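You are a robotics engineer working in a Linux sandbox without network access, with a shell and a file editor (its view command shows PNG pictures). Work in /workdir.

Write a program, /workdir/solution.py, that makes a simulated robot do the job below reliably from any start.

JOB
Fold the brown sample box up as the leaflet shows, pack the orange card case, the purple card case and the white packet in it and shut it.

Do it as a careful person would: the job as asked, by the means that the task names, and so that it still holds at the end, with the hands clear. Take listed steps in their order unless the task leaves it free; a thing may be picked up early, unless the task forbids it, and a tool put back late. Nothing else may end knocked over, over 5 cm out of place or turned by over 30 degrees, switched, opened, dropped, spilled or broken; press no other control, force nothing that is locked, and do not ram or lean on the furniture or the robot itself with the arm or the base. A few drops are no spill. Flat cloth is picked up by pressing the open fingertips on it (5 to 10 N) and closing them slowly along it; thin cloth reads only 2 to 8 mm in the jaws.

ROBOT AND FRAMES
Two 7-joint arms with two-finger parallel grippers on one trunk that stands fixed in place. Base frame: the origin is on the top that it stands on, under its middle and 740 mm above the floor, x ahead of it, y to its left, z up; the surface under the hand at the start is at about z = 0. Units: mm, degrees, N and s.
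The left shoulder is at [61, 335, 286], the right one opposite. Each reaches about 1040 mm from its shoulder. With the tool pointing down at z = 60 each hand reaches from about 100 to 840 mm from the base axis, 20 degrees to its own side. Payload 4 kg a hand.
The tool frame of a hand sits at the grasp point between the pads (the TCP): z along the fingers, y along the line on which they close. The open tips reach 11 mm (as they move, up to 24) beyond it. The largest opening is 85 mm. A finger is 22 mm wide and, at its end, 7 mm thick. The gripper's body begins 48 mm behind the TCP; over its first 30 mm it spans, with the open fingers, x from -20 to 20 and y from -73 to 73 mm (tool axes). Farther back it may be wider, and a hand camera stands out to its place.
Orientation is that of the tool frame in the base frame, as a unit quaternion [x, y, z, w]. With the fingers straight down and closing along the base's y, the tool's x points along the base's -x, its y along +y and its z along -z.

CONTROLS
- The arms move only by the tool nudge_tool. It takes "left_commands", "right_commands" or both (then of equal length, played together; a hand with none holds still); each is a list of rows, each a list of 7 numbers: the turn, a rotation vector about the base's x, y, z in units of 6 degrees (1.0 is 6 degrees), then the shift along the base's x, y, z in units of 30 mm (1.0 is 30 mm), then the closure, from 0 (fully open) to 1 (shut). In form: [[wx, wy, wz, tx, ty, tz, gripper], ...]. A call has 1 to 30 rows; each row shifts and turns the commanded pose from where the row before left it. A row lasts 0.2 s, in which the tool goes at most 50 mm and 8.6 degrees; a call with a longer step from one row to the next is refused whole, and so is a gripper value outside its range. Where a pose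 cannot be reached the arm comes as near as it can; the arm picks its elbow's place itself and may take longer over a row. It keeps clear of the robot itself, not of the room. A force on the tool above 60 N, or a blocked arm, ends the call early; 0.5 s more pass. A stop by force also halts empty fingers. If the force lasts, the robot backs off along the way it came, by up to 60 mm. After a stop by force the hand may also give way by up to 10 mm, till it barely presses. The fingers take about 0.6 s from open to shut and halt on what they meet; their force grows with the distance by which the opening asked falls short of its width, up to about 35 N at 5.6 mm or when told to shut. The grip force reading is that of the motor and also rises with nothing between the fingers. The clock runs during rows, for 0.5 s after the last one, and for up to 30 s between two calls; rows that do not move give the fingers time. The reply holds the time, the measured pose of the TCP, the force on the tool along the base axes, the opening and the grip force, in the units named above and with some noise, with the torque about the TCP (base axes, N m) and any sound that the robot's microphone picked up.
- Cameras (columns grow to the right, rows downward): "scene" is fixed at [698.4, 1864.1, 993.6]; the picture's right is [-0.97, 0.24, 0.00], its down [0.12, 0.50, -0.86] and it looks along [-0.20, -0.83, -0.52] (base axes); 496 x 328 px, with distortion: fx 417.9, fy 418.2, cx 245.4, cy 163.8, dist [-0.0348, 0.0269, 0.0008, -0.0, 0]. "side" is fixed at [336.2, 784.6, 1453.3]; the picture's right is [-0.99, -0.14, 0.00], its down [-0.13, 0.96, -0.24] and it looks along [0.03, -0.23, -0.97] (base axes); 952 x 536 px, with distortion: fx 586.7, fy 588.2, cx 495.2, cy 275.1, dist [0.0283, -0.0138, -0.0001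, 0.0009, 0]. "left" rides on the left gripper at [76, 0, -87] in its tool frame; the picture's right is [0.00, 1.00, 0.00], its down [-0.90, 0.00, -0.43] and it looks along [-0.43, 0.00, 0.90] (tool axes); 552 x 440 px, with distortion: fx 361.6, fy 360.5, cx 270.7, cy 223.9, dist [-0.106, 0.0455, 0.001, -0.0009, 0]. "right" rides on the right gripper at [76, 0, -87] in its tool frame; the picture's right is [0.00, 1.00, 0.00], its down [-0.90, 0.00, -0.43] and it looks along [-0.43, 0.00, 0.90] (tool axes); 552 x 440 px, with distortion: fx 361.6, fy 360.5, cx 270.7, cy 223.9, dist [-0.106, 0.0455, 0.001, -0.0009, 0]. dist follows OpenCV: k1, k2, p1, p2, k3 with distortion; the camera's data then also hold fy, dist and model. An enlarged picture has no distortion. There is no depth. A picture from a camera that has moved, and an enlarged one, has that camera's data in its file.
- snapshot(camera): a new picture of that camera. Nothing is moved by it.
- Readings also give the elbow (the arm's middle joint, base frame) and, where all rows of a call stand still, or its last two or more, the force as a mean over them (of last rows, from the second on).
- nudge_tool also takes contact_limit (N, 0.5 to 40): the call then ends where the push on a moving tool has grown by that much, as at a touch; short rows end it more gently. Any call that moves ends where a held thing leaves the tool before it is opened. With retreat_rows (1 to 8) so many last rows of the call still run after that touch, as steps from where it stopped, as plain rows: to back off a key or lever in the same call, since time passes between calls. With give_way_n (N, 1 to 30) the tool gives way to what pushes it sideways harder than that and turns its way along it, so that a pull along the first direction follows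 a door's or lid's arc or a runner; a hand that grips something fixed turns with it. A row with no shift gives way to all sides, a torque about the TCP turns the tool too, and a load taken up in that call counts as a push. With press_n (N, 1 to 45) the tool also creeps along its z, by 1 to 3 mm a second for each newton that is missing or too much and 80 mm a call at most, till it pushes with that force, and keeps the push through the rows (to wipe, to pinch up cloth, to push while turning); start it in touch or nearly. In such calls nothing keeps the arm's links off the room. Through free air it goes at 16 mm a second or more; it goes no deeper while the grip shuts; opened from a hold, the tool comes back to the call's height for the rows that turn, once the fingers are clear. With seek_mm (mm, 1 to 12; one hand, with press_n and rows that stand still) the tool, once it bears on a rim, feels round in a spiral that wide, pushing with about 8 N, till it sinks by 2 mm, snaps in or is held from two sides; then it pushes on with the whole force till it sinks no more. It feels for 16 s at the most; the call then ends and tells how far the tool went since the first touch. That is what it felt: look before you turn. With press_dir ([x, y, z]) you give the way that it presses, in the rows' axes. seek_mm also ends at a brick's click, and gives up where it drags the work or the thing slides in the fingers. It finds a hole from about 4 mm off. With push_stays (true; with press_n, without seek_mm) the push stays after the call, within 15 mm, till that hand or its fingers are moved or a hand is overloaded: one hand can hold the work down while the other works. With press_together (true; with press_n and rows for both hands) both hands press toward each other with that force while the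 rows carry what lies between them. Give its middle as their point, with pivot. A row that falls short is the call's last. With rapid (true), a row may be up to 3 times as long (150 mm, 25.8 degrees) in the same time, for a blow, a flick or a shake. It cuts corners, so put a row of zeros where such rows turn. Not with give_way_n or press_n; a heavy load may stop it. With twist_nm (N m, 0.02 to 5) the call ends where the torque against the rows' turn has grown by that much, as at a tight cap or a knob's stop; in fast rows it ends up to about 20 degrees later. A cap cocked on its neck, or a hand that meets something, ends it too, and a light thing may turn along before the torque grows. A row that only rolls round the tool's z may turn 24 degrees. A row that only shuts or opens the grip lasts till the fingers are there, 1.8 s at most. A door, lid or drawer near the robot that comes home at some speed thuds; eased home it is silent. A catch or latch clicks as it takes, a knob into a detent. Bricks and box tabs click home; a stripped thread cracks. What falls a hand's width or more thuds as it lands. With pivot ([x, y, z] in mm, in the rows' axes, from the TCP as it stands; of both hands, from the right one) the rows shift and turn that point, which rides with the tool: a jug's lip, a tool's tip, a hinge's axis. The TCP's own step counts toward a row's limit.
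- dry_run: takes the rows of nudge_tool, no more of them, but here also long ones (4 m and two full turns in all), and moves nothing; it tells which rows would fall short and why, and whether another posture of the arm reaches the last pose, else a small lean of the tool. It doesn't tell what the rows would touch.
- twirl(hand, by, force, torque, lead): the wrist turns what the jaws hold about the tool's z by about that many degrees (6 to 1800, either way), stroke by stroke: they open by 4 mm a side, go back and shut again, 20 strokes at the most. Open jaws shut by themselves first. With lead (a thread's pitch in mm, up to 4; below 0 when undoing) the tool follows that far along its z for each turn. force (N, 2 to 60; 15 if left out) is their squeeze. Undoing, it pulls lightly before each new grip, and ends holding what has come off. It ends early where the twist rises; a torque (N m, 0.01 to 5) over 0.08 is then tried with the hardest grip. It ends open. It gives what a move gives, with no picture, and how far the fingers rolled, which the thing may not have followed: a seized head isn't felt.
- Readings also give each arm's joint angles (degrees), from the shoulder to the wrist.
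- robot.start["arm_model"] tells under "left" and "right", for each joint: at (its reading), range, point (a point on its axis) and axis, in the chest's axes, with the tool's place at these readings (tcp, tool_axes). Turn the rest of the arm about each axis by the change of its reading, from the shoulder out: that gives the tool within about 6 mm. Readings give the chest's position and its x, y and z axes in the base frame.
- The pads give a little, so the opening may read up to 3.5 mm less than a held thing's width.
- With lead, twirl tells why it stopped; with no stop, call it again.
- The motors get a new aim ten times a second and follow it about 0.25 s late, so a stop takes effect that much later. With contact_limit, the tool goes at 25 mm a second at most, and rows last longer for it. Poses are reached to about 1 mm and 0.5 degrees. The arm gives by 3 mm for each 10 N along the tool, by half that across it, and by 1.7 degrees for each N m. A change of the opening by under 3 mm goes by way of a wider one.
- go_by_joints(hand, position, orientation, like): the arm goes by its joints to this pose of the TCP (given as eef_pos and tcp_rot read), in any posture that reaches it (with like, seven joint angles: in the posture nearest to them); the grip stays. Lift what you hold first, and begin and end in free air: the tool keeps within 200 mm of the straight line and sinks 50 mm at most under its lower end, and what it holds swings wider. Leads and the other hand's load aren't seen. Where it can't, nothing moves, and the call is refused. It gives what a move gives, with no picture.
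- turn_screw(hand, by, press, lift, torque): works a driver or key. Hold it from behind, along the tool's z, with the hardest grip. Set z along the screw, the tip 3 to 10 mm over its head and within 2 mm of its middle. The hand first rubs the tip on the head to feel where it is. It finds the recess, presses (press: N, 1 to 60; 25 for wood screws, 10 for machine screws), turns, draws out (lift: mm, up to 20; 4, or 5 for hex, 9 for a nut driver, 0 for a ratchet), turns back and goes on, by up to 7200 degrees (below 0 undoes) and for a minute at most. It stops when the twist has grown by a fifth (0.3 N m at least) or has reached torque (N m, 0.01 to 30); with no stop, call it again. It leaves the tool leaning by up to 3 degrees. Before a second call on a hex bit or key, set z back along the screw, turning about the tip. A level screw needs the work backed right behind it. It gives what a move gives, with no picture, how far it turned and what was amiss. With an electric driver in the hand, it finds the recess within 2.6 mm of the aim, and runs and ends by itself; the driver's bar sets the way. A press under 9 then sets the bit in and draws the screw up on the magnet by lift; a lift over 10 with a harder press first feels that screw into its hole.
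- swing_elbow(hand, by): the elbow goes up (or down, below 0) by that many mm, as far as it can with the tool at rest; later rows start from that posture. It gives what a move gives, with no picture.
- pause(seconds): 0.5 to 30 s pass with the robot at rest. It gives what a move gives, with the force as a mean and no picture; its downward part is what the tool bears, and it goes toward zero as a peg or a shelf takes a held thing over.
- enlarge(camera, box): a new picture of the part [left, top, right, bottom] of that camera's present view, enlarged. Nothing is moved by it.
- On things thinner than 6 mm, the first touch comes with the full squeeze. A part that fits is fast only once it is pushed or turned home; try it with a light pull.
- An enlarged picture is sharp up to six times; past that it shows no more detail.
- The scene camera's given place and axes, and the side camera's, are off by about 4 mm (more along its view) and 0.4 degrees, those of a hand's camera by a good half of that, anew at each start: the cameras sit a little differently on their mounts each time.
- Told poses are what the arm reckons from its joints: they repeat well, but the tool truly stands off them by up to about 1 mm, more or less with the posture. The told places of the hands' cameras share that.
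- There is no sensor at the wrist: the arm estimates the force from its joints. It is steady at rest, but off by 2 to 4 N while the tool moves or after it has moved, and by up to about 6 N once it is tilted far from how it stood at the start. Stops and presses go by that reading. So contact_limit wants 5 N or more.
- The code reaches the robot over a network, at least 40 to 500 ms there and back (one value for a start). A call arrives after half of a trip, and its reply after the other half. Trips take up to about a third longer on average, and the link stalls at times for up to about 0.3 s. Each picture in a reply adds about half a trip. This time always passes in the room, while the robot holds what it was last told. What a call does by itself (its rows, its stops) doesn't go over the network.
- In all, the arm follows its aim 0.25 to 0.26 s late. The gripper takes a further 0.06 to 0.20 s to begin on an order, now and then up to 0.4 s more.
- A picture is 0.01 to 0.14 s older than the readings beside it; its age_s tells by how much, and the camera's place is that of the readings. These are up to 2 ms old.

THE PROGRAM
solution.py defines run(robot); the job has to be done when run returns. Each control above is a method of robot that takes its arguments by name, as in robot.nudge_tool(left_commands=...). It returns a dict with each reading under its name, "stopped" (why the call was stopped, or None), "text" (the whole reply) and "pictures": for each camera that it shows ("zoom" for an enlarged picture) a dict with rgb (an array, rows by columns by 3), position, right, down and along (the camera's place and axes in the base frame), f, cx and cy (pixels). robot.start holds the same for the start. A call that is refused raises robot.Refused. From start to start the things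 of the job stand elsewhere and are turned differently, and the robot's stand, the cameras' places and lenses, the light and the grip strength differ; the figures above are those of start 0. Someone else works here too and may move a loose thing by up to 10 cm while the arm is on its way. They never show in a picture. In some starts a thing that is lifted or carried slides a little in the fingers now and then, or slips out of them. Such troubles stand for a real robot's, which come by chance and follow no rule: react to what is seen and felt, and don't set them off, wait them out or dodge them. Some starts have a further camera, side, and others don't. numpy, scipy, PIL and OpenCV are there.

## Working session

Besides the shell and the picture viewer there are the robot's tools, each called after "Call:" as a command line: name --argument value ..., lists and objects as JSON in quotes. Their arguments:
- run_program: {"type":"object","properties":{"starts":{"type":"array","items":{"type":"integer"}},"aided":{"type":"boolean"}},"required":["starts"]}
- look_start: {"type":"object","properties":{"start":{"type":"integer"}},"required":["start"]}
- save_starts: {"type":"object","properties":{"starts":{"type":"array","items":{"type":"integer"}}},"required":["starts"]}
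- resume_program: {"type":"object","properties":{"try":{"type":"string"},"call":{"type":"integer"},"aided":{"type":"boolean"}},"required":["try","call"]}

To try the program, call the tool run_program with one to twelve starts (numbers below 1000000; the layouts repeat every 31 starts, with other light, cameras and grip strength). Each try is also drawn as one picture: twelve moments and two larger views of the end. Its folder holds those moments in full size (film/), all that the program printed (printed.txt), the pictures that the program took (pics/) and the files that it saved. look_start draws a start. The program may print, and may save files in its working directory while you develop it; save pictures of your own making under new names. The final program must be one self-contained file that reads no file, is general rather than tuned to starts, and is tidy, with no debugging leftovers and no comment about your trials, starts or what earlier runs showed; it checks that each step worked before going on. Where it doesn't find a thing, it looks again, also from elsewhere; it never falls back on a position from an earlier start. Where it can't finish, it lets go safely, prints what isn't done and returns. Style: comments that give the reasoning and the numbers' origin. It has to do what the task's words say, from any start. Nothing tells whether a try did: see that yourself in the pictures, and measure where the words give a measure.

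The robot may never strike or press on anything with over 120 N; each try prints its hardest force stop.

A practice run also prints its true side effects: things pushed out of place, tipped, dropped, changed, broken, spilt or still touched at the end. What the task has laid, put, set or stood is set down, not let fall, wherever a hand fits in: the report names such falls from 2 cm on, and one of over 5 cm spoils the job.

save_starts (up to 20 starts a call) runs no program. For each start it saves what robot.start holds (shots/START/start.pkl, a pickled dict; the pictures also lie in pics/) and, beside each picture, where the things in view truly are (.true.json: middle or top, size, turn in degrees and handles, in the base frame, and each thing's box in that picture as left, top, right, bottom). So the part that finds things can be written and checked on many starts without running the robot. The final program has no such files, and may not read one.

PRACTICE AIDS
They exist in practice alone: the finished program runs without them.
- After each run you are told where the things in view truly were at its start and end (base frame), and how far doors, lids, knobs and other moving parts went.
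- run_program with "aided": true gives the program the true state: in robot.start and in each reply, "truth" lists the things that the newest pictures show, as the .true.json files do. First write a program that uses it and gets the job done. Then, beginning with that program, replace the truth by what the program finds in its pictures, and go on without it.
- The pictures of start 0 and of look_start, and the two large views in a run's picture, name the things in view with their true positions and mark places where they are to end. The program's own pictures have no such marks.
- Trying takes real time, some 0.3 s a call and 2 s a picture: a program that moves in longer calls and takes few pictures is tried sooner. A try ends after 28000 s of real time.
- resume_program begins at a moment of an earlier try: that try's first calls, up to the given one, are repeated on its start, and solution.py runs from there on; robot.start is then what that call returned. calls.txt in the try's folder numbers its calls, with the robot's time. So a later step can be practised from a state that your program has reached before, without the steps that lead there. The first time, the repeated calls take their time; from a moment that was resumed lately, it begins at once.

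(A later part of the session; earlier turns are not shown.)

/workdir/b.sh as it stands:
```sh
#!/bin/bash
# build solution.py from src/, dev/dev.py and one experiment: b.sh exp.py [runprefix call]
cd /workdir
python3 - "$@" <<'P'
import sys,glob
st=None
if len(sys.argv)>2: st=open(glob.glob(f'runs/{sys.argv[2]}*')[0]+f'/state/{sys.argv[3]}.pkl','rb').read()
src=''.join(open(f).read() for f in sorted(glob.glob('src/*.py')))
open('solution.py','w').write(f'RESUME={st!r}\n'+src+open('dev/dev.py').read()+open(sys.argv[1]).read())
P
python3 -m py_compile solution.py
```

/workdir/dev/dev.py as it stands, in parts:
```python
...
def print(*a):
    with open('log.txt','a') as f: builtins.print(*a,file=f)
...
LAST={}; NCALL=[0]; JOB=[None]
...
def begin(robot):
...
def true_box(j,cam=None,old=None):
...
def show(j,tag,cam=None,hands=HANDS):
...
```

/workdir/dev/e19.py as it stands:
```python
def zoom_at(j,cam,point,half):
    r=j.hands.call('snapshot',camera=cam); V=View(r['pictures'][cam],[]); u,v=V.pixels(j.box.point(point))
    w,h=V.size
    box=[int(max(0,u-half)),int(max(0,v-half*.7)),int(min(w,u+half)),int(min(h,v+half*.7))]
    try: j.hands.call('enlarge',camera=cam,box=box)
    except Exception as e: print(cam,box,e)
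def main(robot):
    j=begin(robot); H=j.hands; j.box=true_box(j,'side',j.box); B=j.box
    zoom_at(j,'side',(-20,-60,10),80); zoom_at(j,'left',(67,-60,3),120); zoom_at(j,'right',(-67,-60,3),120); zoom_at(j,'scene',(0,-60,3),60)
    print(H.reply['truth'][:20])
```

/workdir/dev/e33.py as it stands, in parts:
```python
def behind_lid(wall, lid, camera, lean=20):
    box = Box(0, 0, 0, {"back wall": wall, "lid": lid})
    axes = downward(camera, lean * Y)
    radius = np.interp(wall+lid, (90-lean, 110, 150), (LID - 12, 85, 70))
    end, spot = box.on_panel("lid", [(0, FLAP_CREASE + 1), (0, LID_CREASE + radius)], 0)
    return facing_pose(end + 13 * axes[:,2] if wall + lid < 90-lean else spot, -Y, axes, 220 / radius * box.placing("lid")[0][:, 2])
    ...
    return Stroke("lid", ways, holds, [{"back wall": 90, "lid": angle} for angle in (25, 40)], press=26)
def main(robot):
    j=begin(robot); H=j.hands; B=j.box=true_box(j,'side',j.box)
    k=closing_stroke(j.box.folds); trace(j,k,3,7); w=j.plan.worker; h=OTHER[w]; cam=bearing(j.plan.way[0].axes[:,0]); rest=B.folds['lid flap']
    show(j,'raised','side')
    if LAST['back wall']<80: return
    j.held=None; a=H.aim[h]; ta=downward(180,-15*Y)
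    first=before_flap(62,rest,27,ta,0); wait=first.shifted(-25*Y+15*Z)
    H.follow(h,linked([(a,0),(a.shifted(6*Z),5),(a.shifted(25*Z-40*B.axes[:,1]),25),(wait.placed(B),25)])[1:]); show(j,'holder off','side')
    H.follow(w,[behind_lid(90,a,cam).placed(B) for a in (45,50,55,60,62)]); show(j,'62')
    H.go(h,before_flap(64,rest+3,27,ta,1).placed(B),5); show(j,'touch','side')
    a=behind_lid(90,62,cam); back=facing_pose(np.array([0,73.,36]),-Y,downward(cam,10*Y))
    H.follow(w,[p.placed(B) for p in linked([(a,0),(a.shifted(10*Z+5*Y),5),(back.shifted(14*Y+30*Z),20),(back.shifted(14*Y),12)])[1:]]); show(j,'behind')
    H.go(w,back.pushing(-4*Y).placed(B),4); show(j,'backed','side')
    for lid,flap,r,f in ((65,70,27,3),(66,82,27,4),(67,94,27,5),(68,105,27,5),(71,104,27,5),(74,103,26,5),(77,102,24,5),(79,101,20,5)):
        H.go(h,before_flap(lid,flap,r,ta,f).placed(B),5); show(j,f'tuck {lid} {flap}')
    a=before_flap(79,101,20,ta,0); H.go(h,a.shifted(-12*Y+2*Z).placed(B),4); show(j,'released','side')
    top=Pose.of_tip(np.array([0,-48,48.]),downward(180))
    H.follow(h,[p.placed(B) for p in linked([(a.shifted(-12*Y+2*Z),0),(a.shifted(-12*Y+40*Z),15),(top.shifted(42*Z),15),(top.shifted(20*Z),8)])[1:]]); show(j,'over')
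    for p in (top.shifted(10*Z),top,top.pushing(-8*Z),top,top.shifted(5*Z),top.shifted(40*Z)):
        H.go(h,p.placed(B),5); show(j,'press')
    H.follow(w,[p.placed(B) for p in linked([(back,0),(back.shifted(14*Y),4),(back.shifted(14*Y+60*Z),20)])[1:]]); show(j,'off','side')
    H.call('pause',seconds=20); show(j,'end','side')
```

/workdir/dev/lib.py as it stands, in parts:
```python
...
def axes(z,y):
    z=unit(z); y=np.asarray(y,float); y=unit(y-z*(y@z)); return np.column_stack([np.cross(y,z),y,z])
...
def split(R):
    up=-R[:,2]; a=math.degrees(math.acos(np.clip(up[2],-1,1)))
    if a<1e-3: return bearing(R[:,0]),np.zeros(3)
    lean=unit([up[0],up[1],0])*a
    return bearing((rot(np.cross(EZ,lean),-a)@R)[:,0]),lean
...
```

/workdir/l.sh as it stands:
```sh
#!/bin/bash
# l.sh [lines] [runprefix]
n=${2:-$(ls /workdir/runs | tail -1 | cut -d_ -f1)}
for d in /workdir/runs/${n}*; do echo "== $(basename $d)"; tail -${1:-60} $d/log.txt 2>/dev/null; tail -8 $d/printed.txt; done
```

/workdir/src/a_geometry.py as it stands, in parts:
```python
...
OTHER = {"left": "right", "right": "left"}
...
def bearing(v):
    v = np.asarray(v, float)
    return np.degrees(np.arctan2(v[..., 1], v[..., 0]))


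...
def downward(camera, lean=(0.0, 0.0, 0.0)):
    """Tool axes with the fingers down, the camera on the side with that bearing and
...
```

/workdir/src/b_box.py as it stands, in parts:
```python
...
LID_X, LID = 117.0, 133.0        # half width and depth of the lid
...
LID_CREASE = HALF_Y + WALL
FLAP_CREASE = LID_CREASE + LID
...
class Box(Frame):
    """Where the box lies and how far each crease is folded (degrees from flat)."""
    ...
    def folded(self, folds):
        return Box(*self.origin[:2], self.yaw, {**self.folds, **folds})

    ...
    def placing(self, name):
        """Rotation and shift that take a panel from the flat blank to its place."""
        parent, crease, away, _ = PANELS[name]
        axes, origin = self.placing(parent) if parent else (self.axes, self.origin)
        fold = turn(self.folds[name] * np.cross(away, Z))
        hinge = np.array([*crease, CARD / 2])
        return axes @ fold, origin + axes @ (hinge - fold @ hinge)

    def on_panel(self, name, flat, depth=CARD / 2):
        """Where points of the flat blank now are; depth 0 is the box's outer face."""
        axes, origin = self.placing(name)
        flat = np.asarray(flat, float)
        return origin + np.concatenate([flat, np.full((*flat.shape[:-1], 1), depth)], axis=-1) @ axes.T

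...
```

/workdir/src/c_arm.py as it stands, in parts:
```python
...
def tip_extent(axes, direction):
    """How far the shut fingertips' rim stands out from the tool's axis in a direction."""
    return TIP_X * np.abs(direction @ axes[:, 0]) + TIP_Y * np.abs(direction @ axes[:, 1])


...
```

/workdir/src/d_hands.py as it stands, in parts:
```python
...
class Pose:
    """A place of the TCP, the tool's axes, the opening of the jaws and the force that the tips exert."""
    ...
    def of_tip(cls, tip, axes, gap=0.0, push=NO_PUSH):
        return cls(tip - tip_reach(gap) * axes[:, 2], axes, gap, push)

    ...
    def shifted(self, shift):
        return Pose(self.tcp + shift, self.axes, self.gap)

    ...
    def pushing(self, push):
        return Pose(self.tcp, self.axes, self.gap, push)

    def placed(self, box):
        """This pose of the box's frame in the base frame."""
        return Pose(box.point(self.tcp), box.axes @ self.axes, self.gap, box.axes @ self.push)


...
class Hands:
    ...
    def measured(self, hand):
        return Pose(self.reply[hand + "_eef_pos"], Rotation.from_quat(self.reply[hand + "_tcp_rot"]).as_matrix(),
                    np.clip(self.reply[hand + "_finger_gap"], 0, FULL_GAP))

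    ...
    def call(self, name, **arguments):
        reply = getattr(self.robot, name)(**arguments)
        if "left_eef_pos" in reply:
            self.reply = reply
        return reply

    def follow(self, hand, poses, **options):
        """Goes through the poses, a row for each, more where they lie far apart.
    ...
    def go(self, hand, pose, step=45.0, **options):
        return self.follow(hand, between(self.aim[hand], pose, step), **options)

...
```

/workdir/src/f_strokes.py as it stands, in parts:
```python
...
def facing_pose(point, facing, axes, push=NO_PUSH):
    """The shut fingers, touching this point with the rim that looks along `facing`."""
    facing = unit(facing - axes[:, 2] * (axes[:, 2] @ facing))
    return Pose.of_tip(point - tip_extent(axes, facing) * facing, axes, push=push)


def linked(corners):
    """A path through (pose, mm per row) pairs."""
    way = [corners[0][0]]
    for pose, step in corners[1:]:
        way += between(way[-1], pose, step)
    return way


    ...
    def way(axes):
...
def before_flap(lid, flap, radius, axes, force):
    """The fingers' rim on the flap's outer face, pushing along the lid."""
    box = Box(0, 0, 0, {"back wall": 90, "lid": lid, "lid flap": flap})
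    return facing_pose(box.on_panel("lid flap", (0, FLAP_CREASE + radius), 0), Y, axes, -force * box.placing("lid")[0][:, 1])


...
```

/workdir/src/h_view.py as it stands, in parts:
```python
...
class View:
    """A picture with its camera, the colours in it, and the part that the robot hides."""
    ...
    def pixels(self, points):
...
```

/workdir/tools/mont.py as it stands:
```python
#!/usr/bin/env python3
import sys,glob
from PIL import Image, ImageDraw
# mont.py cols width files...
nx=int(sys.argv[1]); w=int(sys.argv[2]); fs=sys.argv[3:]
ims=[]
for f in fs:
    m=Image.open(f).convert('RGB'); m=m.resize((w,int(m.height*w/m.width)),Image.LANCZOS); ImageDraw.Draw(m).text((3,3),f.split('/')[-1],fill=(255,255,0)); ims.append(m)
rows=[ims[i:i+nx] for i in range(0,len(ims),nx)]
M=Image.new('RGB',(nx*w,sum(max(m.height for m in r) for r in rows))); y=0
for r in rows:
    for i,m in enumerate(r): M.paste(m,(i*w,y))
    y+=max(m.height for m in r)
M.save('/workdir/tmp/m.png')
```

```bash
cd /workdir; ./l.sh 70 | cut -c1-210
```

```text
== 051_start26
   plan 27 worker right cam 180 hold [20.0, -69.0, 56.0] roll 1 lean [-8.0, -39.0]
[282] ready t=474 box [371.0, -74.0] y-171.1 FW=89 WT=82 IW=97 BW=7 LID=5 FL=51 LS=89 LW=89 RS=89 RBE=82 RW=88 | l [21.6, -72.2, 47.9] f[-1, -1, 21] | r [-0.1, 281.5, 100.7] f[-1, 0, 0]
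[283] 7 d[-0.1, -0.1] -0.0 BW=6 FL=75 | r [-0.5, 257.5, 19.3] f[2, 3, 2]
[284] 10 aim [-0.0, 229.6, 71.8]  d[-0.3, -0.6] 0.3 BW=15 LID=18 FL=56 | r [-1.7, 234.3, 74.3] f[0, 10, 6]
[285] 13 aim [0.0, 197.6, 114.2]  d[-0.3, -0.6] 0.3 BW=24 LID=30 FL=51 | r [-0.9, 197.7, 114.3] f[-1, 4, 1]
[286] 16 aim [-0.0, 156.2, 144.4]  d[-0.3, -0.6] 0.3 TILT1 BW=38 LID=33 RBE=84 | r [-0.0, 155.4, 144.8] f[2, 2, 1]
[287] 19 aim [0.0, 109.3, 149.4]  d[-0.3, -0.6] 0.3 BW=52 LID=38 RBE=86 | r [-0.1, 108.5, 149.5] f[1, 3, 2]
[288] 22 aim [-0.0, 67.7, 137.6]  d[-0.4, -0.7] 0.3 BW=69 LS=0 LBE=88 RBE=88 | r [0.6, 65.9, 137.2] f[0, 1, 3]
[289] 25 aim [-0.0, 43.6, 120.3]  d[-0.4, -0.7] 0.3 BW=83 LID=35 LBE=89 RBE=89 | r [-0.2, 42.6, 119.7] f[1, 3, 4]
[290] 28 aim [0.0, 28.8, 104.7]  d[-0.4, -0.7] 0.3 BW=91 LID=38 LBE=90 RBE=90 | r [-0.3, 27.8, 103.9] f[0, 3, 4]
[291] raised t=485 box [371.2, -73.4] y-170.7 FW=90 WT=82 IW=97 BW=91 LID=38 FL=51 LBE=90 LW=89 RS=89 RBE=90 RW=88 | l [21.6, -73.0, 47.3] f[0, -3, 22] | r [-0.3, 27.8, 103.9] f[0, 3, 4]
[293] holder off t=490 box [349.3, 58.9] y-170.9 FW=89 WT=82 IW=97 BW=50 LID=19 FL=50 LS=89 LBE=86 LW=89 RBE=86 RW=88 | l [0.0, -103.1, 113.6] f[1, 0, 4] | r [0.1, 27.4, 103.5] f[1, 1, 1]
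[294] 62 d[0.5, -150.3] -0.1 BW=51 LID=20 | l [-0.3, -102.9, 113.5] f[1, 0, 3] | r [0.6, 14.8, 76.9] f[2, 3, 3]
[296] touch t=494 box [347.0, 76.0] y-171.1 FW=89 WT=82 IW=97 BW=51 LID=19 FL=50 LS=89 LBE=86 LW=89 RBE=86 RW=88 | l [-0.4, -78.4, 91.5] f[3, 0, 1] | r [0.2, 15.0, 77.1] f[2, 2, 2]
[297] behind d[0.3, -152.0] -0.1 BW=43 LID=17 LBE=85 RBE=85 | l [-0.1, -78.5, 91.7] f[3, -1, 1] | r [0.5, 93.3, 34.8] f[0, 0, 2]
[299] backed t=498 box [347.0, 76.0] y-171.1 FW=89 WT=82 IW=97 BW=43 LID=17 FL=50 LS=89 LBE=85 LW=89 RBE=85 RW=88 | l [-0.1, -78.5, 91.7] f[2, -1, 1] | r [0.1, 77.6, 34.7] f[1, 0, 2]
[300] tuck 65 70 d[0.3, -151.9] 0.0 FW=0 RS=89 | l [-0.0, -74.3, 83.0] f[1, 0, 3] | r [-0.1, 77.5, 34.7] f[1, 0, 2]
[301] tuck 66 82 d[0.3, -151.9] 0.0  | l [-0.4, -70.4, 76.2] f[0, 0, 3] | r [-0.1, 77.5, 34.7] f[0, 0, 2]
[302] tuck 67 94 d[0.3, -151.9] 0.0  | l [0.6, -65.9, 71.7] f[1, -1, 2] | r [-0.1, 77.5, 34.7] f[1, 1, 2]
[303] tuck 68 105 d[0.3, -151.9] 0.0  | l [0.6, -61.0, 67.7] f[1, 0, 2] | r [-0.1, 77.5, 34.7] f[0, 0, 2]
[304] tuck 71 104 d[0.3, -151.9] 0.0  | l [0.5, -62.2, 61.3] f[0, 0, 3] | r [-0.1, 77.5, 34.7] f[0, 1, 2]
[305] tuck 74 103 d[0.3, -151.9] 0.0  | l [0.6, -63.4, 55.4] f[1, -2, 2] | r [-0.1, 77.5, 34.7] f[0, 1, 2]
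[306] tuck 77 102 d[0.3, -151.9] 0.0  | l [0.3, -64.4, 50.7] f[2, -2, 2] | r [-0.1, 77.5, 34.7] f[0, 1, 2]
[307] tuck 79 101 d[0.3, -151.9] 0.0  | l [-0.1, -64.2, 50.1] f[2, -1, 1] | r [-0.1, 77.5, 34.7] f[0, 1, 1]
[309] released t=509 box [347.0, 76.0] y-171.1 FW=89 WT=82 IW=97 BW=43 LID=17 FL=50 LS=89 LBE=85 LW=89 RBE=85 RW=88 | l [-0.3, -79.3, 52.0] f[1, 0, 1] | r [-0.1, 77.5, 34.7] f[0, 1, 1]
[310] over d[0.3, -151.9] 0.0 FW=0 BW=42 LID=16 RS=89 | l [0.2, -49.0, 68.1] f[2, 0, 1] | r [-0.1, 77.5, 34.8] f[0, 1, 1]
[311] press d[0.3, -151.9] 0.0  | l [-0.3, -49.2, 58.1] f[2, 0, 1] | r [-0.1, 77.5, 34.7] f[0, 1, 1]
[312] press d[0.3, -151.9] 0.0  | l [-0.1, -48.9, 48.5] f[1, 1, 2] | r [-0.1, 77.5, 34.7] f[0, 1, 1]
[313] press d[0.3, -151.9] 0.0  | l [0.6, -50.3, 43.4] f[1, -1, 2] | r [-0.1, 77.5, 34.7] f[0, 1, 0]
[314] press d[0.3, -151.9] 0.0  | l [0.1, -48.9, 48.5] f[2, -1, 0] | r [-0.1, 77.5, 34.7] f[0, 1, 1]
[315] press d[0.3, -151.9] 0.0  | l [-0.0, -49.0, 52.9] f[0, -1, 0] | r [-0.1, 77.5, 34.7] f[0, 1, 1]
[316] press d[0.3, -151.9] 0.0  | l [-0.3, -48.7, 88.9] f[0, 0, 1] | r [-0.1, 77.5, 34.7] f[-1, 1, 1]
[318] off t=520 box [347.0, 75.9] y-171.0 WT=82 IW=97 BW=41 LID=16 FL=50 LS=89 LBE=85 LW=89 RS=89 RBE=85 RW=88 | l [-0.3, -48.7, 88.4] f[0, 1, 2] | r [0.2, 93.6, 94.5] f[1, 1, 0]
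[320] end t=541 box [347.0, 75.9] y-171.0 WT=82 IW=97 BW=41 LID=16 FL=50 LS=89 LBE=85 LW=89 RS=89 RBE=85 RW=88 | l [-0.3, -48.7, 88.4] f[0, 1, 2] | r [-0.0, 93.5, 94.2] f[1, 0, 2]
```

```bash
cd /workdir; python3 - <<'E'
s=open('dev/e33.py').read()
a=s.index("def main(robot):"); b=s.index("    H.go(h,before_flap(64")
s=s[:a]+'''def main(robot):
    j=begin(robot); H=j.hands; B=j.box; rest=B.folds['lid flap']; show(j,'start','side')
    w=j.plan.worker; h=OTHER[w]; cam=bearing(j.plan.way[0].axes[:,0])
    H.follow(w,[behind_lid(90,a,cam).placed(B) for a in (45,50,55,60,63,63)]); show(j,'62')
    j.held=None; a=H.aim[h]; ta=downward(180,-15*Y)
    first=before_flap(62,rest,27,ta,0); wait=first.shifted(-25*Y+15*Z)
    H.follow(h,linked([(a,0),(a.shifted(5*Z),5),(a.shifted(8*Z-45*B.axes[:,1]),15),(wait.placed(B),25)])[1:]); show(j,'holder off','side')
    if LAST['back wall']<80: return
'''+s[b:]
open('dev/e34.py','w').write(s)
E
./b.sh dev/e34.py 051 291
```

```text
(no output)
```

Call:
resume_program --try "051_start26" --call 291 --aided true

```text
start 26: the program ran to its end; ended at 542 s after 30 calls; force stops 0; side effects: samples lid is still touched; picture: runs/052_start26/film.png
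truly, at the start (base frame, mm): brown sample box middle [218.0, 77.0, 2.0], turned 172.0 degrees; orange card case middle [474.0, -4.0, 9.0], turned -36.0 degrees; brown sample box inside top [218.0, 75.0, 3.0], turned 172.0 degrees; purple card case middle [364.0, -264.0, 9.0], turned -152.0 degrees; white packet middle [483.0, -217.0, 10.0], turned -101.0 degrees; brown sample box left front ear middle [374.0, 152.0, 2.0], turned to -0.0 degrees (shut 90.0, open 0.0); brown sample box left side middle [361.0, 56.0, 2.0], turned to 0.0 degrees (shut 90.0, open 0.0); brown sample box left back ear middle [347.0, -36.0, 2.0], turned to 0.0 degrees (shut 90.0, open 0.0); brown sample box front wall middle [231.0, 170.0, 2.0], turned to -0.0 degrees (shut 90.0, open 0.0); brown sample box wall top middle [235.0, 196.0, 2.0], turned to -0.0 degrees (shut 90.0, open 0.0); brown sample box inner wall middle [239.0, 221.0, 2.0], turned to -0.0 degrees (shut 90.0, open 0.0); brown sample box left lid wing middle [324.0, -127.0, 2.0], turned to 0.0 degrees (shut 90.0, open 0.0); brown sample box back wall middle [204.0, -16.0, 2.0], turned to -0.0 degrees (shut 90.0, open 0.0); brown sample box lid flap middle [179.0, -188.0, 2.0], turned to 0.0 degrees (shut 90.0, open 0.0); brown sample box lid middle [191.0, -104.0, 2.0], turned to -0.0 degrees (shut 90.0, open 0.0); brown sample box right front ear middle [89.0, 194.0, 2.0], turned to -0.0 degrees (shut 90.0, open 0.0)
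truly, at the end (base frame, mm): brown sample box middle [372.0, -74.0, 2.0], turned -171.0 degrees; orange card case middle [704.0, -236.0, 9.0], turned -66.0 degrees; brown sample box inside top [372.0, -76.0, 3.0], turned -171.0 degrees; purple card case middle [354.0, -480.0, 9.0], turned 169.0 degrees; white packet middle [494.0, -515.0, 10.0], turned -139.0 degrees; brown sample box lid middle [384.0, -150.0, 104.0], turned to 47.9 degrees (shut 90.0, open 0.0); brown sample box wall top middle [361.0, -6.0, 47.0], turned to 82.1 degrees (shut 90.0, open 0.0); brown sample box lid flap middle [378.0, -115.0, 169.0], turned to 69.8 degrees (shut 90.0, open 0.0); brown sample box inner wall middle [362.0, -10.0, 25.0], turned to 96.9 degrees (shut 90.0, open 0.0); brown sample box back wall middle [384.0, -157.0, 21.0], turned to 57.9 degrees (shut 90.0, open 0.0); brown sample box left lid wing middle [497.0, -116.0, 102.0], turned to 88.1 degrees (shut 90.0, open 0.0); brown sample box right lid wing middle [265.0, -151.0, 102.0], turned to 87.9 degrees (shut 90.0, open 0.0); brown sample box left back ear middle [478.0, -128.0, 24.0], turned to 87.0 degrees (shut 90.0, open 0.0); brown sample box right side middle [251.0, -92.0, 24.0], turned to 89.4 degrees (shut 90.0, open 0.0); brown sample box left side middle [492.0, -55.0, 24.0], turned to 89.3 degrees (shut 90.0, open 0.0)
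truly, parts that move: brown sample box left front ear turns from 90 (shut) to 0 (open) degrees: -0 at the start, -0 to -0 on the way, -0 at the end; brown sample box left side turns from 90 (shut) to 0 (open) degrees: 0 at the start, 0 to 89.4 on the way, 89.3 at the end; brown sample box left back ear turns from 90 (shut) to 0 (open) degrees: 0 at the start, 0 to 90 on the way, 87 at the end; brown sample box front wall turns from 90 (shut) to 0 (open) degrees: -0 at the start, -0 to 90 on the way, 89.4 at the end; brown sample box wall top turns from 90 (shut) to 0 (open) degrees: -0 at the start, -0 to 82.2 on the way, 82.1 at the end; brown sample box inner wall turns from 90 (shut) to 0 (open) degrees: -0 at the start, -0 to 96.9 on the way, 96.9 at the end; brown sample box left lid wing turns from 90 (shut) to 0 (open) degrees: 0 at the start, 0 to 90.4 on the way, 88.1 at the end; brown sample box back wall turns from 90 (shut) to 0 (open) degrees: -0 at the start, -0 to 90.6 on the way, 57.9 at the end
```

```bash
cd /workdir; ./l.sh 70 | cut -c1-210
```

```text
== 052_start26
[292] start t=485 box [371.2, -73.4] y-170.7 FW=90 WT=82 IW=97 BW=91 LID=38 FL=51 LBE=90 LW=89 RS=89 RBE=90 RW=88 | l [21.8, -73.0, 47.2] f[0, -3, 22] | r [-0.1, 28.0, 103.9] f[0, 3, 4]
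[293] 62 d[-0.4, -0.7] 0.3 LID=62 | l [21.8, -73.0, 47.2] f[0, -3, 22] | r [-0.1, 14.7, 76.9] f[0, 1, 6]
[295] holder off t=493 box [371.3, -73.7] y-170.7 FW=89 WT=82 IW=97 BW=90 LID=63 FL=48 LS=89 LBE=90 LW=89 RBE=90 RW=88 | l [-0.3, -101.8, 113.2] f[2, -1, 1] | r [-0.1, 15.4, 76.5] f[3, 1, 3]
[297] touch t=495 box [371.3, -73.7] y-170.7 FW=89 WT=82 IW=97 BW=90 LID=63 FL=58 LS=89 LBE=90 LW=89 RBE=90 RW=88 | l [0.4, -78.0, 91.6] f[0, -2, 3] | r [-0.2, 15.3, 76.4] f[2, 1, 2]
[298] behind d[-0.4, -0.4] 0.3  | l [0.5, -78.1, 91.8] f[0, -1, 3] | r [-0.3, 93.0, 34.0] f[1, 0, 2]
[300] backed t=500 box [370.5, -70.1] y-170.9 FW=89 WT=82 IW=97 BW=90 LID=61 FL=65 LS=89 LBE=90 LW=89 RBE=90 RW=88 | l [0.3, -78.6, 91.9] f[0, -3, 4] | r [0.0, 77.9, 34.6] f[1, 4, 4]
[301] tuck 65 70 d[-0.2, -4.1] 0.1 LID=63 FL=79 | l [0.3, -74.9, 83.1] f[-1, -4, 4] | r [-0.1, 77.7, 34.6] f[1, 4, 2]
[302] tuck 66 82 d[-0.2, -4.1] 0.1 LID=65 FL=91 | l [0.4, -71.0, 77.1] f[0, -6, 5] | r [-0.0, 78.2, 34.6] f[1, 5, 3]
[303] tuck 67 94 d[-0.2, -4.1] 0.1 BW=89 LID=67 FL=103 | l [0.4, -67.4, 72.2] f[0, -6, 4] | r [-0.3, 79.0, 34.5] f[0, 6, 2]
[304] tuck 68 105 d[-0.4, -3.7] 0.3 BW=88 LID=70 FL=112 LS=0 RS=89 | l [0.3, -64.6, 68.1] f[0, -9, 6] | r [-0.2, 80.4, 34.7] f[0, 8, 2]
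[305] tuck 71 104 d[-0.4, -3.7] 0.3 LID=73 FL=115 | l [0.4, -64.8, 61.7] f[0, -10, 5] | r [-0.2, 80.4, 34.8] f[0, 9, 2]
[306] tuck 74 103 d[-0.4, -3.7] 0.3 LID=76 | l [0.2, -66.0, 55.8] f[1, -9, 4] | r [-0.2, 80.4, 34.8] f[0, 9, 2]
[307] tuck 77 102 d[-0.4, -3.7] 0.3 BW=88 | l [0.9, -66.3, 51.2] f[2, -7, 2] | r [-0.2, 79.8, 34.6] f[1, 8, 2]
[308] tuck 79 101 d[-0.4, -3.7] 0.3  | l [0.9, -66.4, 51.0] f[1, -6, 2] | r [-0.2, 79.6, 34.6] f[1, 7, 2]
[310] released t=510 box [371.0, -69.3] y-171.0 FW=89 WT=82 IW=97 BW=90 LID=73 FL=89 LS=89 LBE=90 LW=89 RBE=90 RW=88 | l [0.1, -78.6, 51.9] f[1, -2, 1] | r [-0.2, 77.4, 34.7] f[0, 3, 1]
[311] over d[-2.9, -4.7] -0.9 BW=82 LID=66 FL=117 LS=0 LBE=89 LW=90 RS=90 RBE=89 RW=90 | l [-2.2, -55.5, 78.1] f[2, -22, 25] | r [-0.8, 83.7, 34.5] f[0, 13, 1]
[312] press d[-2.7, -3.5] -1.0 TILT6 BW=85 LID=76 FL=110 LW=88 RW=88 | l [-2.7, -60.1, 63.4] f[1, -26, 17] | r [-0.6, 87.5, 34.1] f[0, 20, 1]
[313] press d[-2.8, 2.4] -0.9 TILT1 LID=77 FL=107 | l [-1.8, -62.7, 51.7] f[2, -29, 14] | r [-0.8, 88.8, 34.8] f[0, 24, 2]
[314] press d[-2.6, 3.4] -0.9 FL=106 | l [-1.8, -63.2, 48.9] f[0, -29, 18] | r [-0.9, 89.0, 35.0] f[1, 24, 3]
[315] press d[-2.6, 3.4] -0.9  | l [-1.8, -62.9, 50.2] f[2, -30, 12] | r [-0.8, 89.4, 35.0] f[0, 25, 3]
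[316] press d[-2.6, 3.4] -0.9 LID=75 FL=108 | l [-2.0, -60.9, 54.6] f[1, -26, 11] | r [-1.0, 89.6, 35.0] f[0, 25, 3]
[317] press d[-1.3, -1.5] -0.2 BW=90 LID=52 FL=125 LS=89 RS=0 | l [-0.7, -50.5, 89.8] f[2, -7, 4] | r [-0.8, 80.7, 35.5] f[0, 8, 3]
[319] off t=521 box [372.0, -73.9] y-171.3 FW=89 WT=82 IW=97 BW=58 LID=48 FL=70 LBE=87 LW=88 RS=90 RBE=87 RW=88 | l [0.4, -48.0, 88.0] f[0, 1, 2] | r [0.2, 93.6, 94.7] f[1, 1, 1]
[321] end t=542 box [372.0, -73.9] y-171.3 FW=89 WT=82 IW=97 BW=58 LID=48 FL=70 LBE=87 LW=88 RS=89 RBE=87 RW=88 | l [0.4, -48.0, 88.1] f[1, 1, 2] | r [-0.1, 93.4, 94.5] f[0, 1, 2]
```

```bash
cd /workdir; python3 - <<'E'
s=open('dev/e33.py').read()
a=s.index("def main(robot):")
s=s[:a]+'''def off(j,h):
    T=true_box(j,None,j.box.folded(LAST)); m=j.hands.measured(h); n=-T.placing('lid flap')[0][:,2]; o=T.on_panel('lid flap',(0,FLAP_CREASE),0)
    print('      centre off face %.1f, extent %.1f, r %.1f'%((m.tip-o)@n,tip_extent(m.axes,n),(m.tip-o)@T.placing('lid flap')[0][:,1]))
def main(robot):
    j=begin(robot); H=j.hands; B=j.box; rest=B.folds['lid flap']; show(j,'start','side'); j.held=None
    w=j.plan.worker; h=OTHER[w]; cam=bearing(j.plan.way[0].axes[:,0]); ta=downward(180,-15*Y)
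    a=behind_lid(90,62,cam); S=Box(0,0,0,{'back wall':90,'lid':63})
    pin=facing_pose(S.on_panel('lid',(0,LID_CREASE+11),0),-Y,downward(cam))
    H.follow(w,[p.placed(B) for p in linked([(a,0),(a.shifted(8*Z+5*Y),5),(pin.shifted(14*Z+3*Y),14),(pin.shifted(3*Z),5),(pin.pushing(-15*Z),4)])[1:]]); show(j,'pinned','side'); off(j,h)
    for lid,flap,r,f in ((64,66,27,2),(65,78,27,3),(66,90,27,4),(68,97,27,4),(71,97,27,4),(74,97,27,4),(76,96,27,4)):
        H.go(h,before_flap(lid,flap,r,ta,f).placed(B),5); show(j,f'tuck {lid} {flap}'); off(j,h)
    H.go(w,pin.pushing(-24*Z).shifted(0*Z).pushing(-28*Z).placed(B),4); show(j,'harder')
    a=before_flap(76,96,27,ta,0); H.go(h,a.shifted(-12*Y-1*Z).placed(B),3); show(j,'released','side')
    if LAST['lid']<74: return
    top=Pose.of_tip(np.array([0,-45,48.]),downward(180))
    H.follow(h,[p.placed(B) for p in linked([(a.shifted(-12*Y-Z),0),(a.shifted(-14*Y+45*Z),15),(top.shifted(47*Z),15),(top.shifted(30*Z),8)])[1:]]); show(j,'over')
    H.go(w,pin.pushing(-12*Z).placed(B),4)
    for p in (top.shifted(20*Z),top.shifted(10*Z),top,top.pushing(-8*Z),top,top.shifted(5*Z),top.shifted(40*Z)):
        H.go(h,p.placed(B),5); show(j,'press')
    H.follow(w,[p.placed(B) for p in linked([(pin,0),(pin.shifted(5*Z),4),(pin.shifted(60*Z),20)])[1:]]); show(j,'off','side')
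    H.call('pause',seconds=20); show(j,'end','side')
'''
open('dev/e35.py','w').write(s)
E
./b.sh dev/e35.py 052 297
```

```text
(no output)
```

Call:
resume_program --try "052_start26" --call 297 --aided true

```text
start 26: the program ran to its end; ended at 544 s after 26 calls; force stops 0; side effects: none; picture: runs/053_start26/film.png
truly, at the start (base frame, mm): brown sample box middle [218.0, 77.0, 2.0], turned 172.0 degrees; orange card case middle [474.0, -4.0, 9.0], turned -36.0 degrees; brown sample box inside top [218.0, 75.0, 3.0], turned 172.0 degrees; purple card case middle [364.0, -264.0, 9.0], turned -152.0 degrees; white packet middle [483.0, -217.0, 10.0], turned -101.0 degrees; brown sample box left front ear middle [374.0, 152.0, 2.0], turned to -0.0 degrees (shut 90.0, open 0.0); brown sample box left side middle [361.0, 56.0, 2.0], turned to 0.0 degrees (shut 90.0, open 0.0); brown sample box left back ear middle [347.0, -36.0, 2.0], turned to 0.0 degrees (shut 90.0, open 0.0); brown sample box front wall middle [231.0, 170.0, 2.0], turned to -0.0 degrees (shut 90.0, open 0.0); brown sample box wall top middle [235.0, 196.0, 2.0], turned to -0.0 degrees (shut 90.0, open 0.0); brown sample box inner wall middle [239.0, 221.0, 2.0], turned to -0.0 degrees (shut 90.0, open 0.0); brown sample box left lid wing middle [324.0, -127.0, 2.0], turned to 0.0 degrees (shut 90.0, open 0.0); brown sample box back wall middle [204.0, -16.0, 2.0], turned to -0.0 degrees (shut 90.0, open 0.0); brown sample box lid flap middle [179.0, -188.0, 2.0], turned to 0.0 degrees (shut 90.0, open 0.0); brown sample box lid middle [191.0, -104.0, 2.0], turned to -0.0 degrees (shut 90.0, open 0.0); brown sample box right front ear middle [89.0, 194.0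, 2.0], turned to -0.0 degrees (shut 90.0, open 0.0)
truly, at the end (base frame, mm): brown sample box middle [370.0, -72.0, 2.0], turned -171.0 degrees; orange card case middle [704.0, -236.0, 9.0], turned -66.0 degrees; brown sample box inside top [370.0, -74.0, 3.0], turned -171.0 degrees; purple card case middle [354.0, -480.0, 9.0], turned 169.0 degrees; white packet middle [494.0, -515.0, 10.0], turned -139.0 degrees; brown sample box wall top middle [359.0, -5.0, 47.0], turned to 82.1 degrees (shut 90.0, open 0.0); brown sample box lid middle [371.0, -80.0, 49.0], turned to 90.9 degrees (shut 90.0, open 0.0); brown sample box lid flap middle [360.0, -13.0, 33.0], turned to 88.2 degrees (shut 90.0, open 0.0); brown sample box inner wall middle [359.0, -8.0, 26.0], turned to 97.0 degrees (shut 90.0, open 0.0); brown sample box front wall middle [358.0, -1.0, 24.0], turned to 89.4 degrees (shut 90.0, open 0.0); brown sample box back wall middle [381.0, -144.0, 24.0], turned to 87.0 degrees (shut 90.0, open 0.0); brown sample box left lid wing middle [486.0, -57.0, 32.0], turned to 88.2 degrees (shut 90.0, open 0.0); brown sample box right back ear middle [285.0, -155.0, 24.0], turned to 89.3 degrees (shut 90.0, open 0.0); brown sample box right lid wing middle [254.0, -95.0, 32.0], turned to 88.1 degrees (shut 90.0, open 0.0); brown sample box left side middle [490.0, -53.0, 24.0], turned to 88.9 degrees (shut 90.0, open 0.0); brown sample box right side middle [249.0, -92.0, 24.0], turned to 88.9 degrees (shut 90.0, open 0.0)
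truly, parts that move: brown sample box left front ear turns from 90 (shut) to 0 (open) degrees: -0 at the start, -0 to -0 on the way, -0 at the end; brown sample box left side turns from 90 (shut) to 0 (open) degrees: 0 at the start, 0 to 88.9 on the way, 88.9 at the end; brown sample box left back ear turns from 90 (shut) to 0 (open) degrees: 0 at the start, 0 to 0 on the way, 0 at the end; brown sample box front wall turns from 90 (shut) to 0 (open) degrees: -0 at the start, -0 to 90 on the way, 89.4 at the end; brown sample box wall top turns from 90 (shut) to 0 (open) degrees: -0 at the start, -0 to 82.1 on the way, 82.1 at the end; brown sample box inner wall turns from 90 (shut) to 0 (open) degrees: -0 at the start, -0 to 97 on the way, 97 at the end; brown sample box left lid wing turns from 90 (shut) to 0 (open) degrees: 0 at the start, 0 to 89 on the way, 88.2 at the end; brown sample box back wall turns from 90 (shut) to 0 (open) degrees: -0 at the start, -0 to 90.6 on the way, 87 at the end
```

```bash
cd /workdir; ./l.sh 70 | cut -c1-210
```

```text
== 053_start26
[298] start t=495 box [371.2, -73.6] y-170.8 FW=89 WT=82 IW=97 BW=90 LID=63 FL=58 LS=89 LW=89 RS=89 RBE=90 RW=88 | l [0.5, -78.0, 91.5] f[0, -1, 3] | r [-0.0, 15.1, 76.2] f[2, 1, 2]
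[300] pinned t=499 box [371.2, -73.6] y-170.8 FW=89 WT=82 IW=97 BW=90 LID=63 FL=58 LS=89 LW=89 RS=89 RBE=90 RW=88 | l [0.6, -78.1, 91.8] f[0, -1, 3] | r [0.3, 69.1, 49.7] f[-1, 0, 12]
      centre off face 1.4, extent 1.7, r 33.3
[301] tuck 64 66 d[-0.1, -0.5] 0.4 LID=64 FL=67 | l [0.4, -75.7, 86.3] f[0, -2, 4] | r [0.3, 69.4, 49.7] f[-1, 0, 11]
      centre off face 1.9, extent 2.7, r 33.0
[302] tuck 65 78 d[-0.1, -0.5] 0.4 LID=65 FL=78 | l [0.5, -71.4, 80.3] f[-1, -3, 4] | r [0.5, 70.1, 49.6] f[-2, 1, 11]
      centre off face 2.4, extent 3.9, r 32.2
[303] tuck 66 90 d[-0.1, -0.5] 0.4 BW=88 LID=68 FL=87 | l [0.6, -67.7, 75.0] f[0, -6, 4] | r [0.6, 70.9, 49.4] f[-1, 4, 11]
      centre off face 3.7, extent 4.7, r 31.8
[304] tuck 68 97 d[0.1, -0.5] 0.3 BW=87 LID=71 FL=95 | l [0.7, -66.1, 69.1] f[1, -6, 3] | r [0.7, 71.5, 49.2] f[-2, 4, 10]
      centre off face 5.6, extent 5.4, r 30.9
[305] tuck 71 97 d[0.1, -0.5] 0.3 LID=74 FL=96 | l [0.7, -67.2, 61.8] f[-1, -6, 4] | r [0.7, 71.5, 49.0] f[-2, 5, 9]
      centre off face 6.6, extent 5.6, r 30.5
[306] tuck 74 97 d[0.1, -0.3] 0.2 LID=77 | l [0.9, -68.0, 55.4] f[0, -8, 3] | r [0.8, 71.5, 48.7] f[-2, 5, 9]
      centre off face 7.0, extent 5.7, r 29.9
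[307] tuck 76 96 d[0.1, -0.3] 0.2 LID=79 FL=95 | l [1.0, -68.6, 50.8] f[1, -8, 3] | r [0.9, 71.4, 48.6] f[-2, 5, 8]
      centre off face 7.1, extent 5.8, r 29.8
[308] harder d[0.1, -0.3] 0.2  | l [1.0, -68.2, 50.5] f[1, -6, 2] | r [0.9, 71.8, 48.2] f[-2, 5, 21]
[310] released t=509 box [370.6, -73.6] y-170.7 FW=89 WT=82 IW=97 BW=86 LID=80 FL=92 LS=89 LW=89 RS=89 RBE=89 RW=88 | l [0.2, -80.8, 49.6] f[1, 0, 1] | r [1.0, 71.5, 48.2] f[-1, 4, 21]
[311] over d[0.6, -0.8] 0.3  | l [0.2, -45.1, 78.2] f[1, 2, 2] | r [1.0, 71.2, 48.1] f[-1, 3, 20]
[313] press d[0.5, -1.6] 0.3 LID=84 FL=91 | l [-0.1, -44.6, 69.0] f[0, 0, 3] | r [1.4, 70.7, 48.5] f[0, 3, 5]
[314] press d[0.5, -1.6] 0.3 LID=88 FL=90 | l [0.3, -44.9, 59.2] f[1, -2, 4] | r [1.4, 70.3, 48.2] f[0, 2, 4]
[315] press d[0.6, -1.4] 0.2 LID=90 FL=89 | l [-0.3, -43.6, 56.0] f[3, -8, 17] | r [1.3, 70.5, 47.7] f[-2, 2, 4]
[316] press d[0.6, -0.8] 0.3 LID=91 FL=88 | l [-0.6, -44.3, 53.0] f[3, -8, 21] | r [1.3, 71.2, 47.6] f[-3, 2, 3]
[317] press d[0.6, -0.8] 0.3  | l [-0.4, -44.2, 53.8] f[1, -6, 13] | r [1.2, 71.6, 47.5] f[-3, 4, 4]
[318] press d[0.6, -0.8] 0.3  | l [0.2, -45.6, 55.1] f[2, -5, 8] | r [1.3, 71.3, 47.7] f[-2, 4, 4]
[319] press d[0.9, -1.9] 0.3  | l [1.0, -44.4, 88.4] f[-1, 1, 2] | r [1.8, 69.9, 48.0] f[-1, 3, 6]
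[321] off t=522 box [369.6, -72.4] y-170.7 FW=89 WT=82 IW=97 BW=87 LID=91 FL=88 LS=89 LW=88 RS=89 RBE=89 RW=88 | l [0.7, -44.0, 88.5] f[0, -1, 2] | r [-0.4, 68.8, 113.0] f[0, 0, 1]
[323] end t=543 box [369.6, -72.4] y-170.7 FW=89 WT=82 IW=97 BW=87 LID=91 FL=88 LS=89 LW=88 RS=89 RBE=89 RW=88 | l [1.0, -44.6, 87.9] f[0, 0, 2] | r [-0.4, 68.5, 112.3] f[0, 1, 2]
```

```bash
cd /workdir
cat > dev/e36.py <<'E'
exec(open('/workdir/dev/e19.py').read().split('def main')[0]) if False else None
def main(robot):
    j=begin(robot); H=j.hands; B=j.box=true_box(j,'side',j.box); j.held=None; h='left'
    H.go('right',H.aim['right'].shifted(120*B.axes[:,1]),30)
    top=Pose.of_tip(np.array([0,-45,48.]),downward(180))
    for p in (top.shifted(12*Z),top.shifted(4*Z),top,top.pushing(-8*Z),top.pushing(-16*Z),top,top.shifted(5*Z),top.shifted(40*Z)):
        H.go(h,p.placed(B),5); show(j,'press')
    show(j,'off','side')
    top=Pose.of_tip(np.array([0,-66,48.]),downward(180))
    for p in (top.shifted(12*Z),top.shifted(4*Z),top,top.pushing(-8*Z),top.pushing(-25*Z),top,top.shifted(5*Z),top.shifted(40*Z)):
        H.go(h,p.placed(B),5); show(j,'press2')
    H.go(h,top.shifted(100*Z-120*Y).placed(B))
    H.call('pause',seconds=10); show(j,'end','side')
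    for c in ('side','scene'):
        v=View(H.call('snapshot',camera=c)['pictures'][c],[]); p=v.pixels(B.origin+20*Z); r=170*v.focus[0]/np.linalg.norm(v.position-B.origin)
        H.call('enlarge',camera=c,box=[int(p[0]-r),int(p[1]-r*.7),int(p[0]+r),int(p[1]+r*.7)])
E
./b.sh dev/e36.py 053 321
```

```text
(no output)
```

Call:
resume_program --try "053_start26" --call 321 --aided true

```text
start 26: the program ran to its end; ended at 558 s after 26 calls; force stops 0; side effects: none; picture: runs/054_start26/film.png
truly, at the start (base frame, mm): brown sample box middle [218.0, 77.0, 2.0], turned 172.0 degrees; orange card case middle [474.0, -4.0, 9.0], turned -36.0 degrees; brown sample box inside top [218.0, 75.0, 3.0], turned 172.0 degrees; purple card case middle [364.0, -264.0, 9.0], turned -152.0 degrees; white packet middle [483.0, -217.0, 10.0], turned -101.0 degrees; brown sample box left front ear middle [374.0, 152.0, 2.0], turned to -0.0 degrees (shut 90.0, open 0.0); brown sample box left side middle [361.0, 56.0, 2.0], turned to 0.0 degrees (shut 90.0, open 0.0); brown sample box left back ear middle [347.0, -36.0, 2.0], turned to 0.0 degrees (shut 90.0, open 0.0); brown sample box front wall middle [231.0, 170.0, 2.0], turned to -0.0 degrees (shut 90.0, open 0.0); brown sample box wall top middle [235.0, 196.0, 2.0], turned to -0.0 degrees (shut 90.0, open 0.0); brown sample box inner wall middle [239.0, 221.0, 2.0], turned to -0.0 degrees (shut 90.0, open 0.0); brown sample box left lid wing middle [324.0, -127.0, 2.0], turned to 0.0 degrees (shut 90.0, open 0.0); brown sample box back wall middle [204.0, -16.0, 2.0], turned to -0.0 degrees (shut 90.0, open 0.0); brown sample box lid flap middle [179.0, -188.0, 2.0], turned to 0.0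 degrees (shut 90.0, open 0.0); brown sample box lid middle [191.0, -104.0, 2.0], turned to -0.0 degrees (shut 90.0, open 0.0); brown sample box right front ear middle [89.0, 194.0, 2.0], turned to -0.0 degrees (shut 90.0, open 0.0)
truly, at the end (base frame, mm): brown sample box middle [368.0, -71.0, 2.0], turned -171.0 degrees; orange card case middle [704.0, -236.0, 9.0], turned -66.0 degrees; brown sample box inside top [368.0, -72.0, 3.0], turned -171.0 degrees; purple card case middle [354.0, -480.0, 9.0], turned 169.0 degrees; white packet middle [494.0, -515.0, 10.0], turned -139.0 degrees; brown sample box back wall middle [380.0, -143.0, 24.0], turned to 87.3 degrees (shut 90.0, open 0.0); brown sample box wall top middle [357.0, -3.0, 47.0], turned to 90.0 degrees (shut 90.0, open 0.0); brown sample box front wall middle [357.0, 0.0, 24.0], turned to 89.4 degrees (shut 90.0, open 0.0); brown sample box inner wall middle [358.0, -6.0, 25.0], turned to 90.6 degrees (shut 90.0, open 0.0); brown sample box left back ear middle [474.0, -123.0, 24.0], turned to 89.4 degrees (shut 90.0, open 0.0); brown sample box lid flap middle [358.0, -11.0, 22.0], turned to 82.5 degrees (shut 90.0, open 0.0); brown sample box lid middle [369.0, -78.0, 43.0], turned to 95.3 degrees (shut 90.0, open 0.0); brown sample box left lid wing middle [485.0, -57.0, 26.0], turned to 88.2 degrees (shut 90.0, open 0.0); brown sample box right lid wing middle [253.0, -95.0, 26.0], turned to 88.1 degrees (shut 90.0, open 0.0); brown sample box left side middle [488.0, -51.0, 24.0], turned to 89.6 degrees (shut 90.0, open 0.0); brown sample box right side middle [248.0, -90.0, 24.0], turned to 89.6 degrees (shut 90.0, open 0.0)
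truly, parts that move: brown sample box left front ear turns from 90 (shut) to 0 (open) degrees: -0 at the start, -0 to -0 on the way, -0 at the end; brown sample box left side turns from 90 (shut) to 0 (open) degrees: 0 at the start, 0 to 89.6 on the way, 89.6 at the end; brown sample box left back ear turns from 90 (shut) to 0 (open) degrees: 0 at the start, 0 to 89.4 on the way, 89.4 at the end; brown sample box front wall turns from 90 (shut) to 0 (open) degrees: -0 at the start, -0 to 89.5 on the way, 89.4 at the end; brown sample box wall top turns from 90 (shut) to 0 (open) degrees: -0 at the start, -0 to 90 on the way, 90 at the end; brown sample box inner wall turns from 90 (shut) to 0 (open) degrees: -0 at the start, -0 to 97 on the way, 90.6 at the end; brown sample box left lid wing turns from 90 (shut) to 0 (open) degrees: 0 at the start, 0 to 89 on the way, 88.2 at the end; brown sample box back wall turns from 90 (shut) to 0 (open) degrees: -0 at the start, -0 to 90.5 on the way, 87.3 at the end
```

```bash
cd /workdir; ./l.sh 70 | cut -c1-210; ls runs/054*/pics | tail -8; python3 tools/mont.py 2 700 $(ls runs/054*/pics/*zoom*.png)
```

```text
== 054_start26
[324] press d[0.0, 0.0] 0.0 FW=89 WT=82 IW=97 BW=87 LID=91 FL=88 LS=89 LW=88 RS=89 RW=88 | l [0.5, -45.2, 59.3] f[0, 0, 1] | r [-0.8, 190.2, 111.9] f[0, 0, 2]
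[325] press d[-0.2, 0.0] -0.0  | l [0.7, -44.7, 52.4] f[1, 0, 2] | r [-0.8, 190.2, 111.9] f[0, 0, 1]
[326] press d[-0.2, 0.0] -0.0 LID=93 FL=87 | l [0.5, -44.7, 48.8] f[1, 0, 2] | r [-0.8, 190.2, 111.9] f[0, 0, 1]
[327] press d[0.6, -1.1] -0.0 LID=94 FL=85 | l [1.5, -46.1, 44.3] f[-1, 1, 3] | r [-0.8, 190.2, 111.9] f[0, 0, 1]
[328] press d[0.6, -1.1] -0.0 WT=84 FL=83 | l [1.4, -46.2, 43.2] f[-2, 1, 9] | r [-0.8, 190.2, 112.0] f[0, 0, 2]
[329] press d[1.1, -1.8] -0.0  | l [0.7, -45.1, 47.8] f[0, 0, 0] | r [-0.8, 190.2, 111.9] f[0, 0, 2]
[330] press d[1.1, -1.8] -0.0  | l [0.7, -45.3, 52.8] f[1, -1, 0] | r [-0.8, 190.2, 111.9] f[0, 0, 2]
[331] press d[1.1, -1.8] -0.0  | l [0.5, -45.0, 87.9] f[0, 1, 2] | r [-0.8, 190.2, 111.9] f[1, 0, 1]
[332] off t=534 box [368.2, -70.8] y-170.8 FW=90 WT=84 IW=97 BW=87 LID=95 FL=83 LS=90 LW=88 RS=90 RW=88 | l [0.5, -45.0, 87.9] f[0, 1, 2] | r [-0.8, 190.2, 111.9] f[1, 0, 1]
[333] press2 d[1.1, -1.8] -0.0  | l [0.8, -66.9, 59.5] f[-2, 1, 2] | r [-0.8, 190.2, 111.9] f[1, 0, 1]
[334] press2 d[1.1, -1.8] -0.0  | l [0.3, -66.4, 51.4] f[-1, 1, 1] | r [-0.8, 190.2, 111.9] f[0, 1, 1]
[335] press2 d[1.1, -1.8] -0.0  | l [0.4, -66.1, 49.1] f[0, 1, 4] | r [-0.8, 190.2, 111.9] f[0, 0, 1]
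[336] press2 d[1.1, -1.8] -0.0  | l [0.4, -66.0, 48.8] f[-2, 1, 11] | r [-0.8, 190.2, 112.0] f[0, 1, 1]
[337] press2 d[1.1, -1.8] -0.0 WT=90 IW=91 | l [0.4, -66.1, 47.9] f[0, 3, 27] | r [-0.8, 190.2, 112.1] f[0, 1, 1]
[338] press2 d[1.1, -2.0] -0.0  | l [0.7, -66.3, 48.4] f[1, 1, 4] | r [-0.8, 190.2, 111.9] f[0, 0, 1]
[339] press2 d[1.1, -2.0] -0.0  | l [0.8, -66.3, 52.4] f[-1, 0, 1] | r [-0.8, 190.2, 111.9] f[0, 0, 1]
[340] press2 d[1.1, -2.0] -0.0  | l [0.7, -65.4, 88.2] f[-1, -2, 0] | r [-0.8, 190.2, 111.9] f[0, 1, 1]
[343] end t=557 box [368.2, -70.6] y-170.8 FW=89 WT=90 IW=91 BW=87 LID=95 FL=82 LS=90 LW=88 RS=90 RW=88 | l [0.7, -186.3, 147.2] f[-1, 1, 2] | r [-0.6, 190.2, 112.9] f[0, 0, 1]
398_side.json
398_side.png
399_zoom.json
399_zoom.png
400_scene.json
400_scene.png
401_zoom.json
401_zoom.png
```

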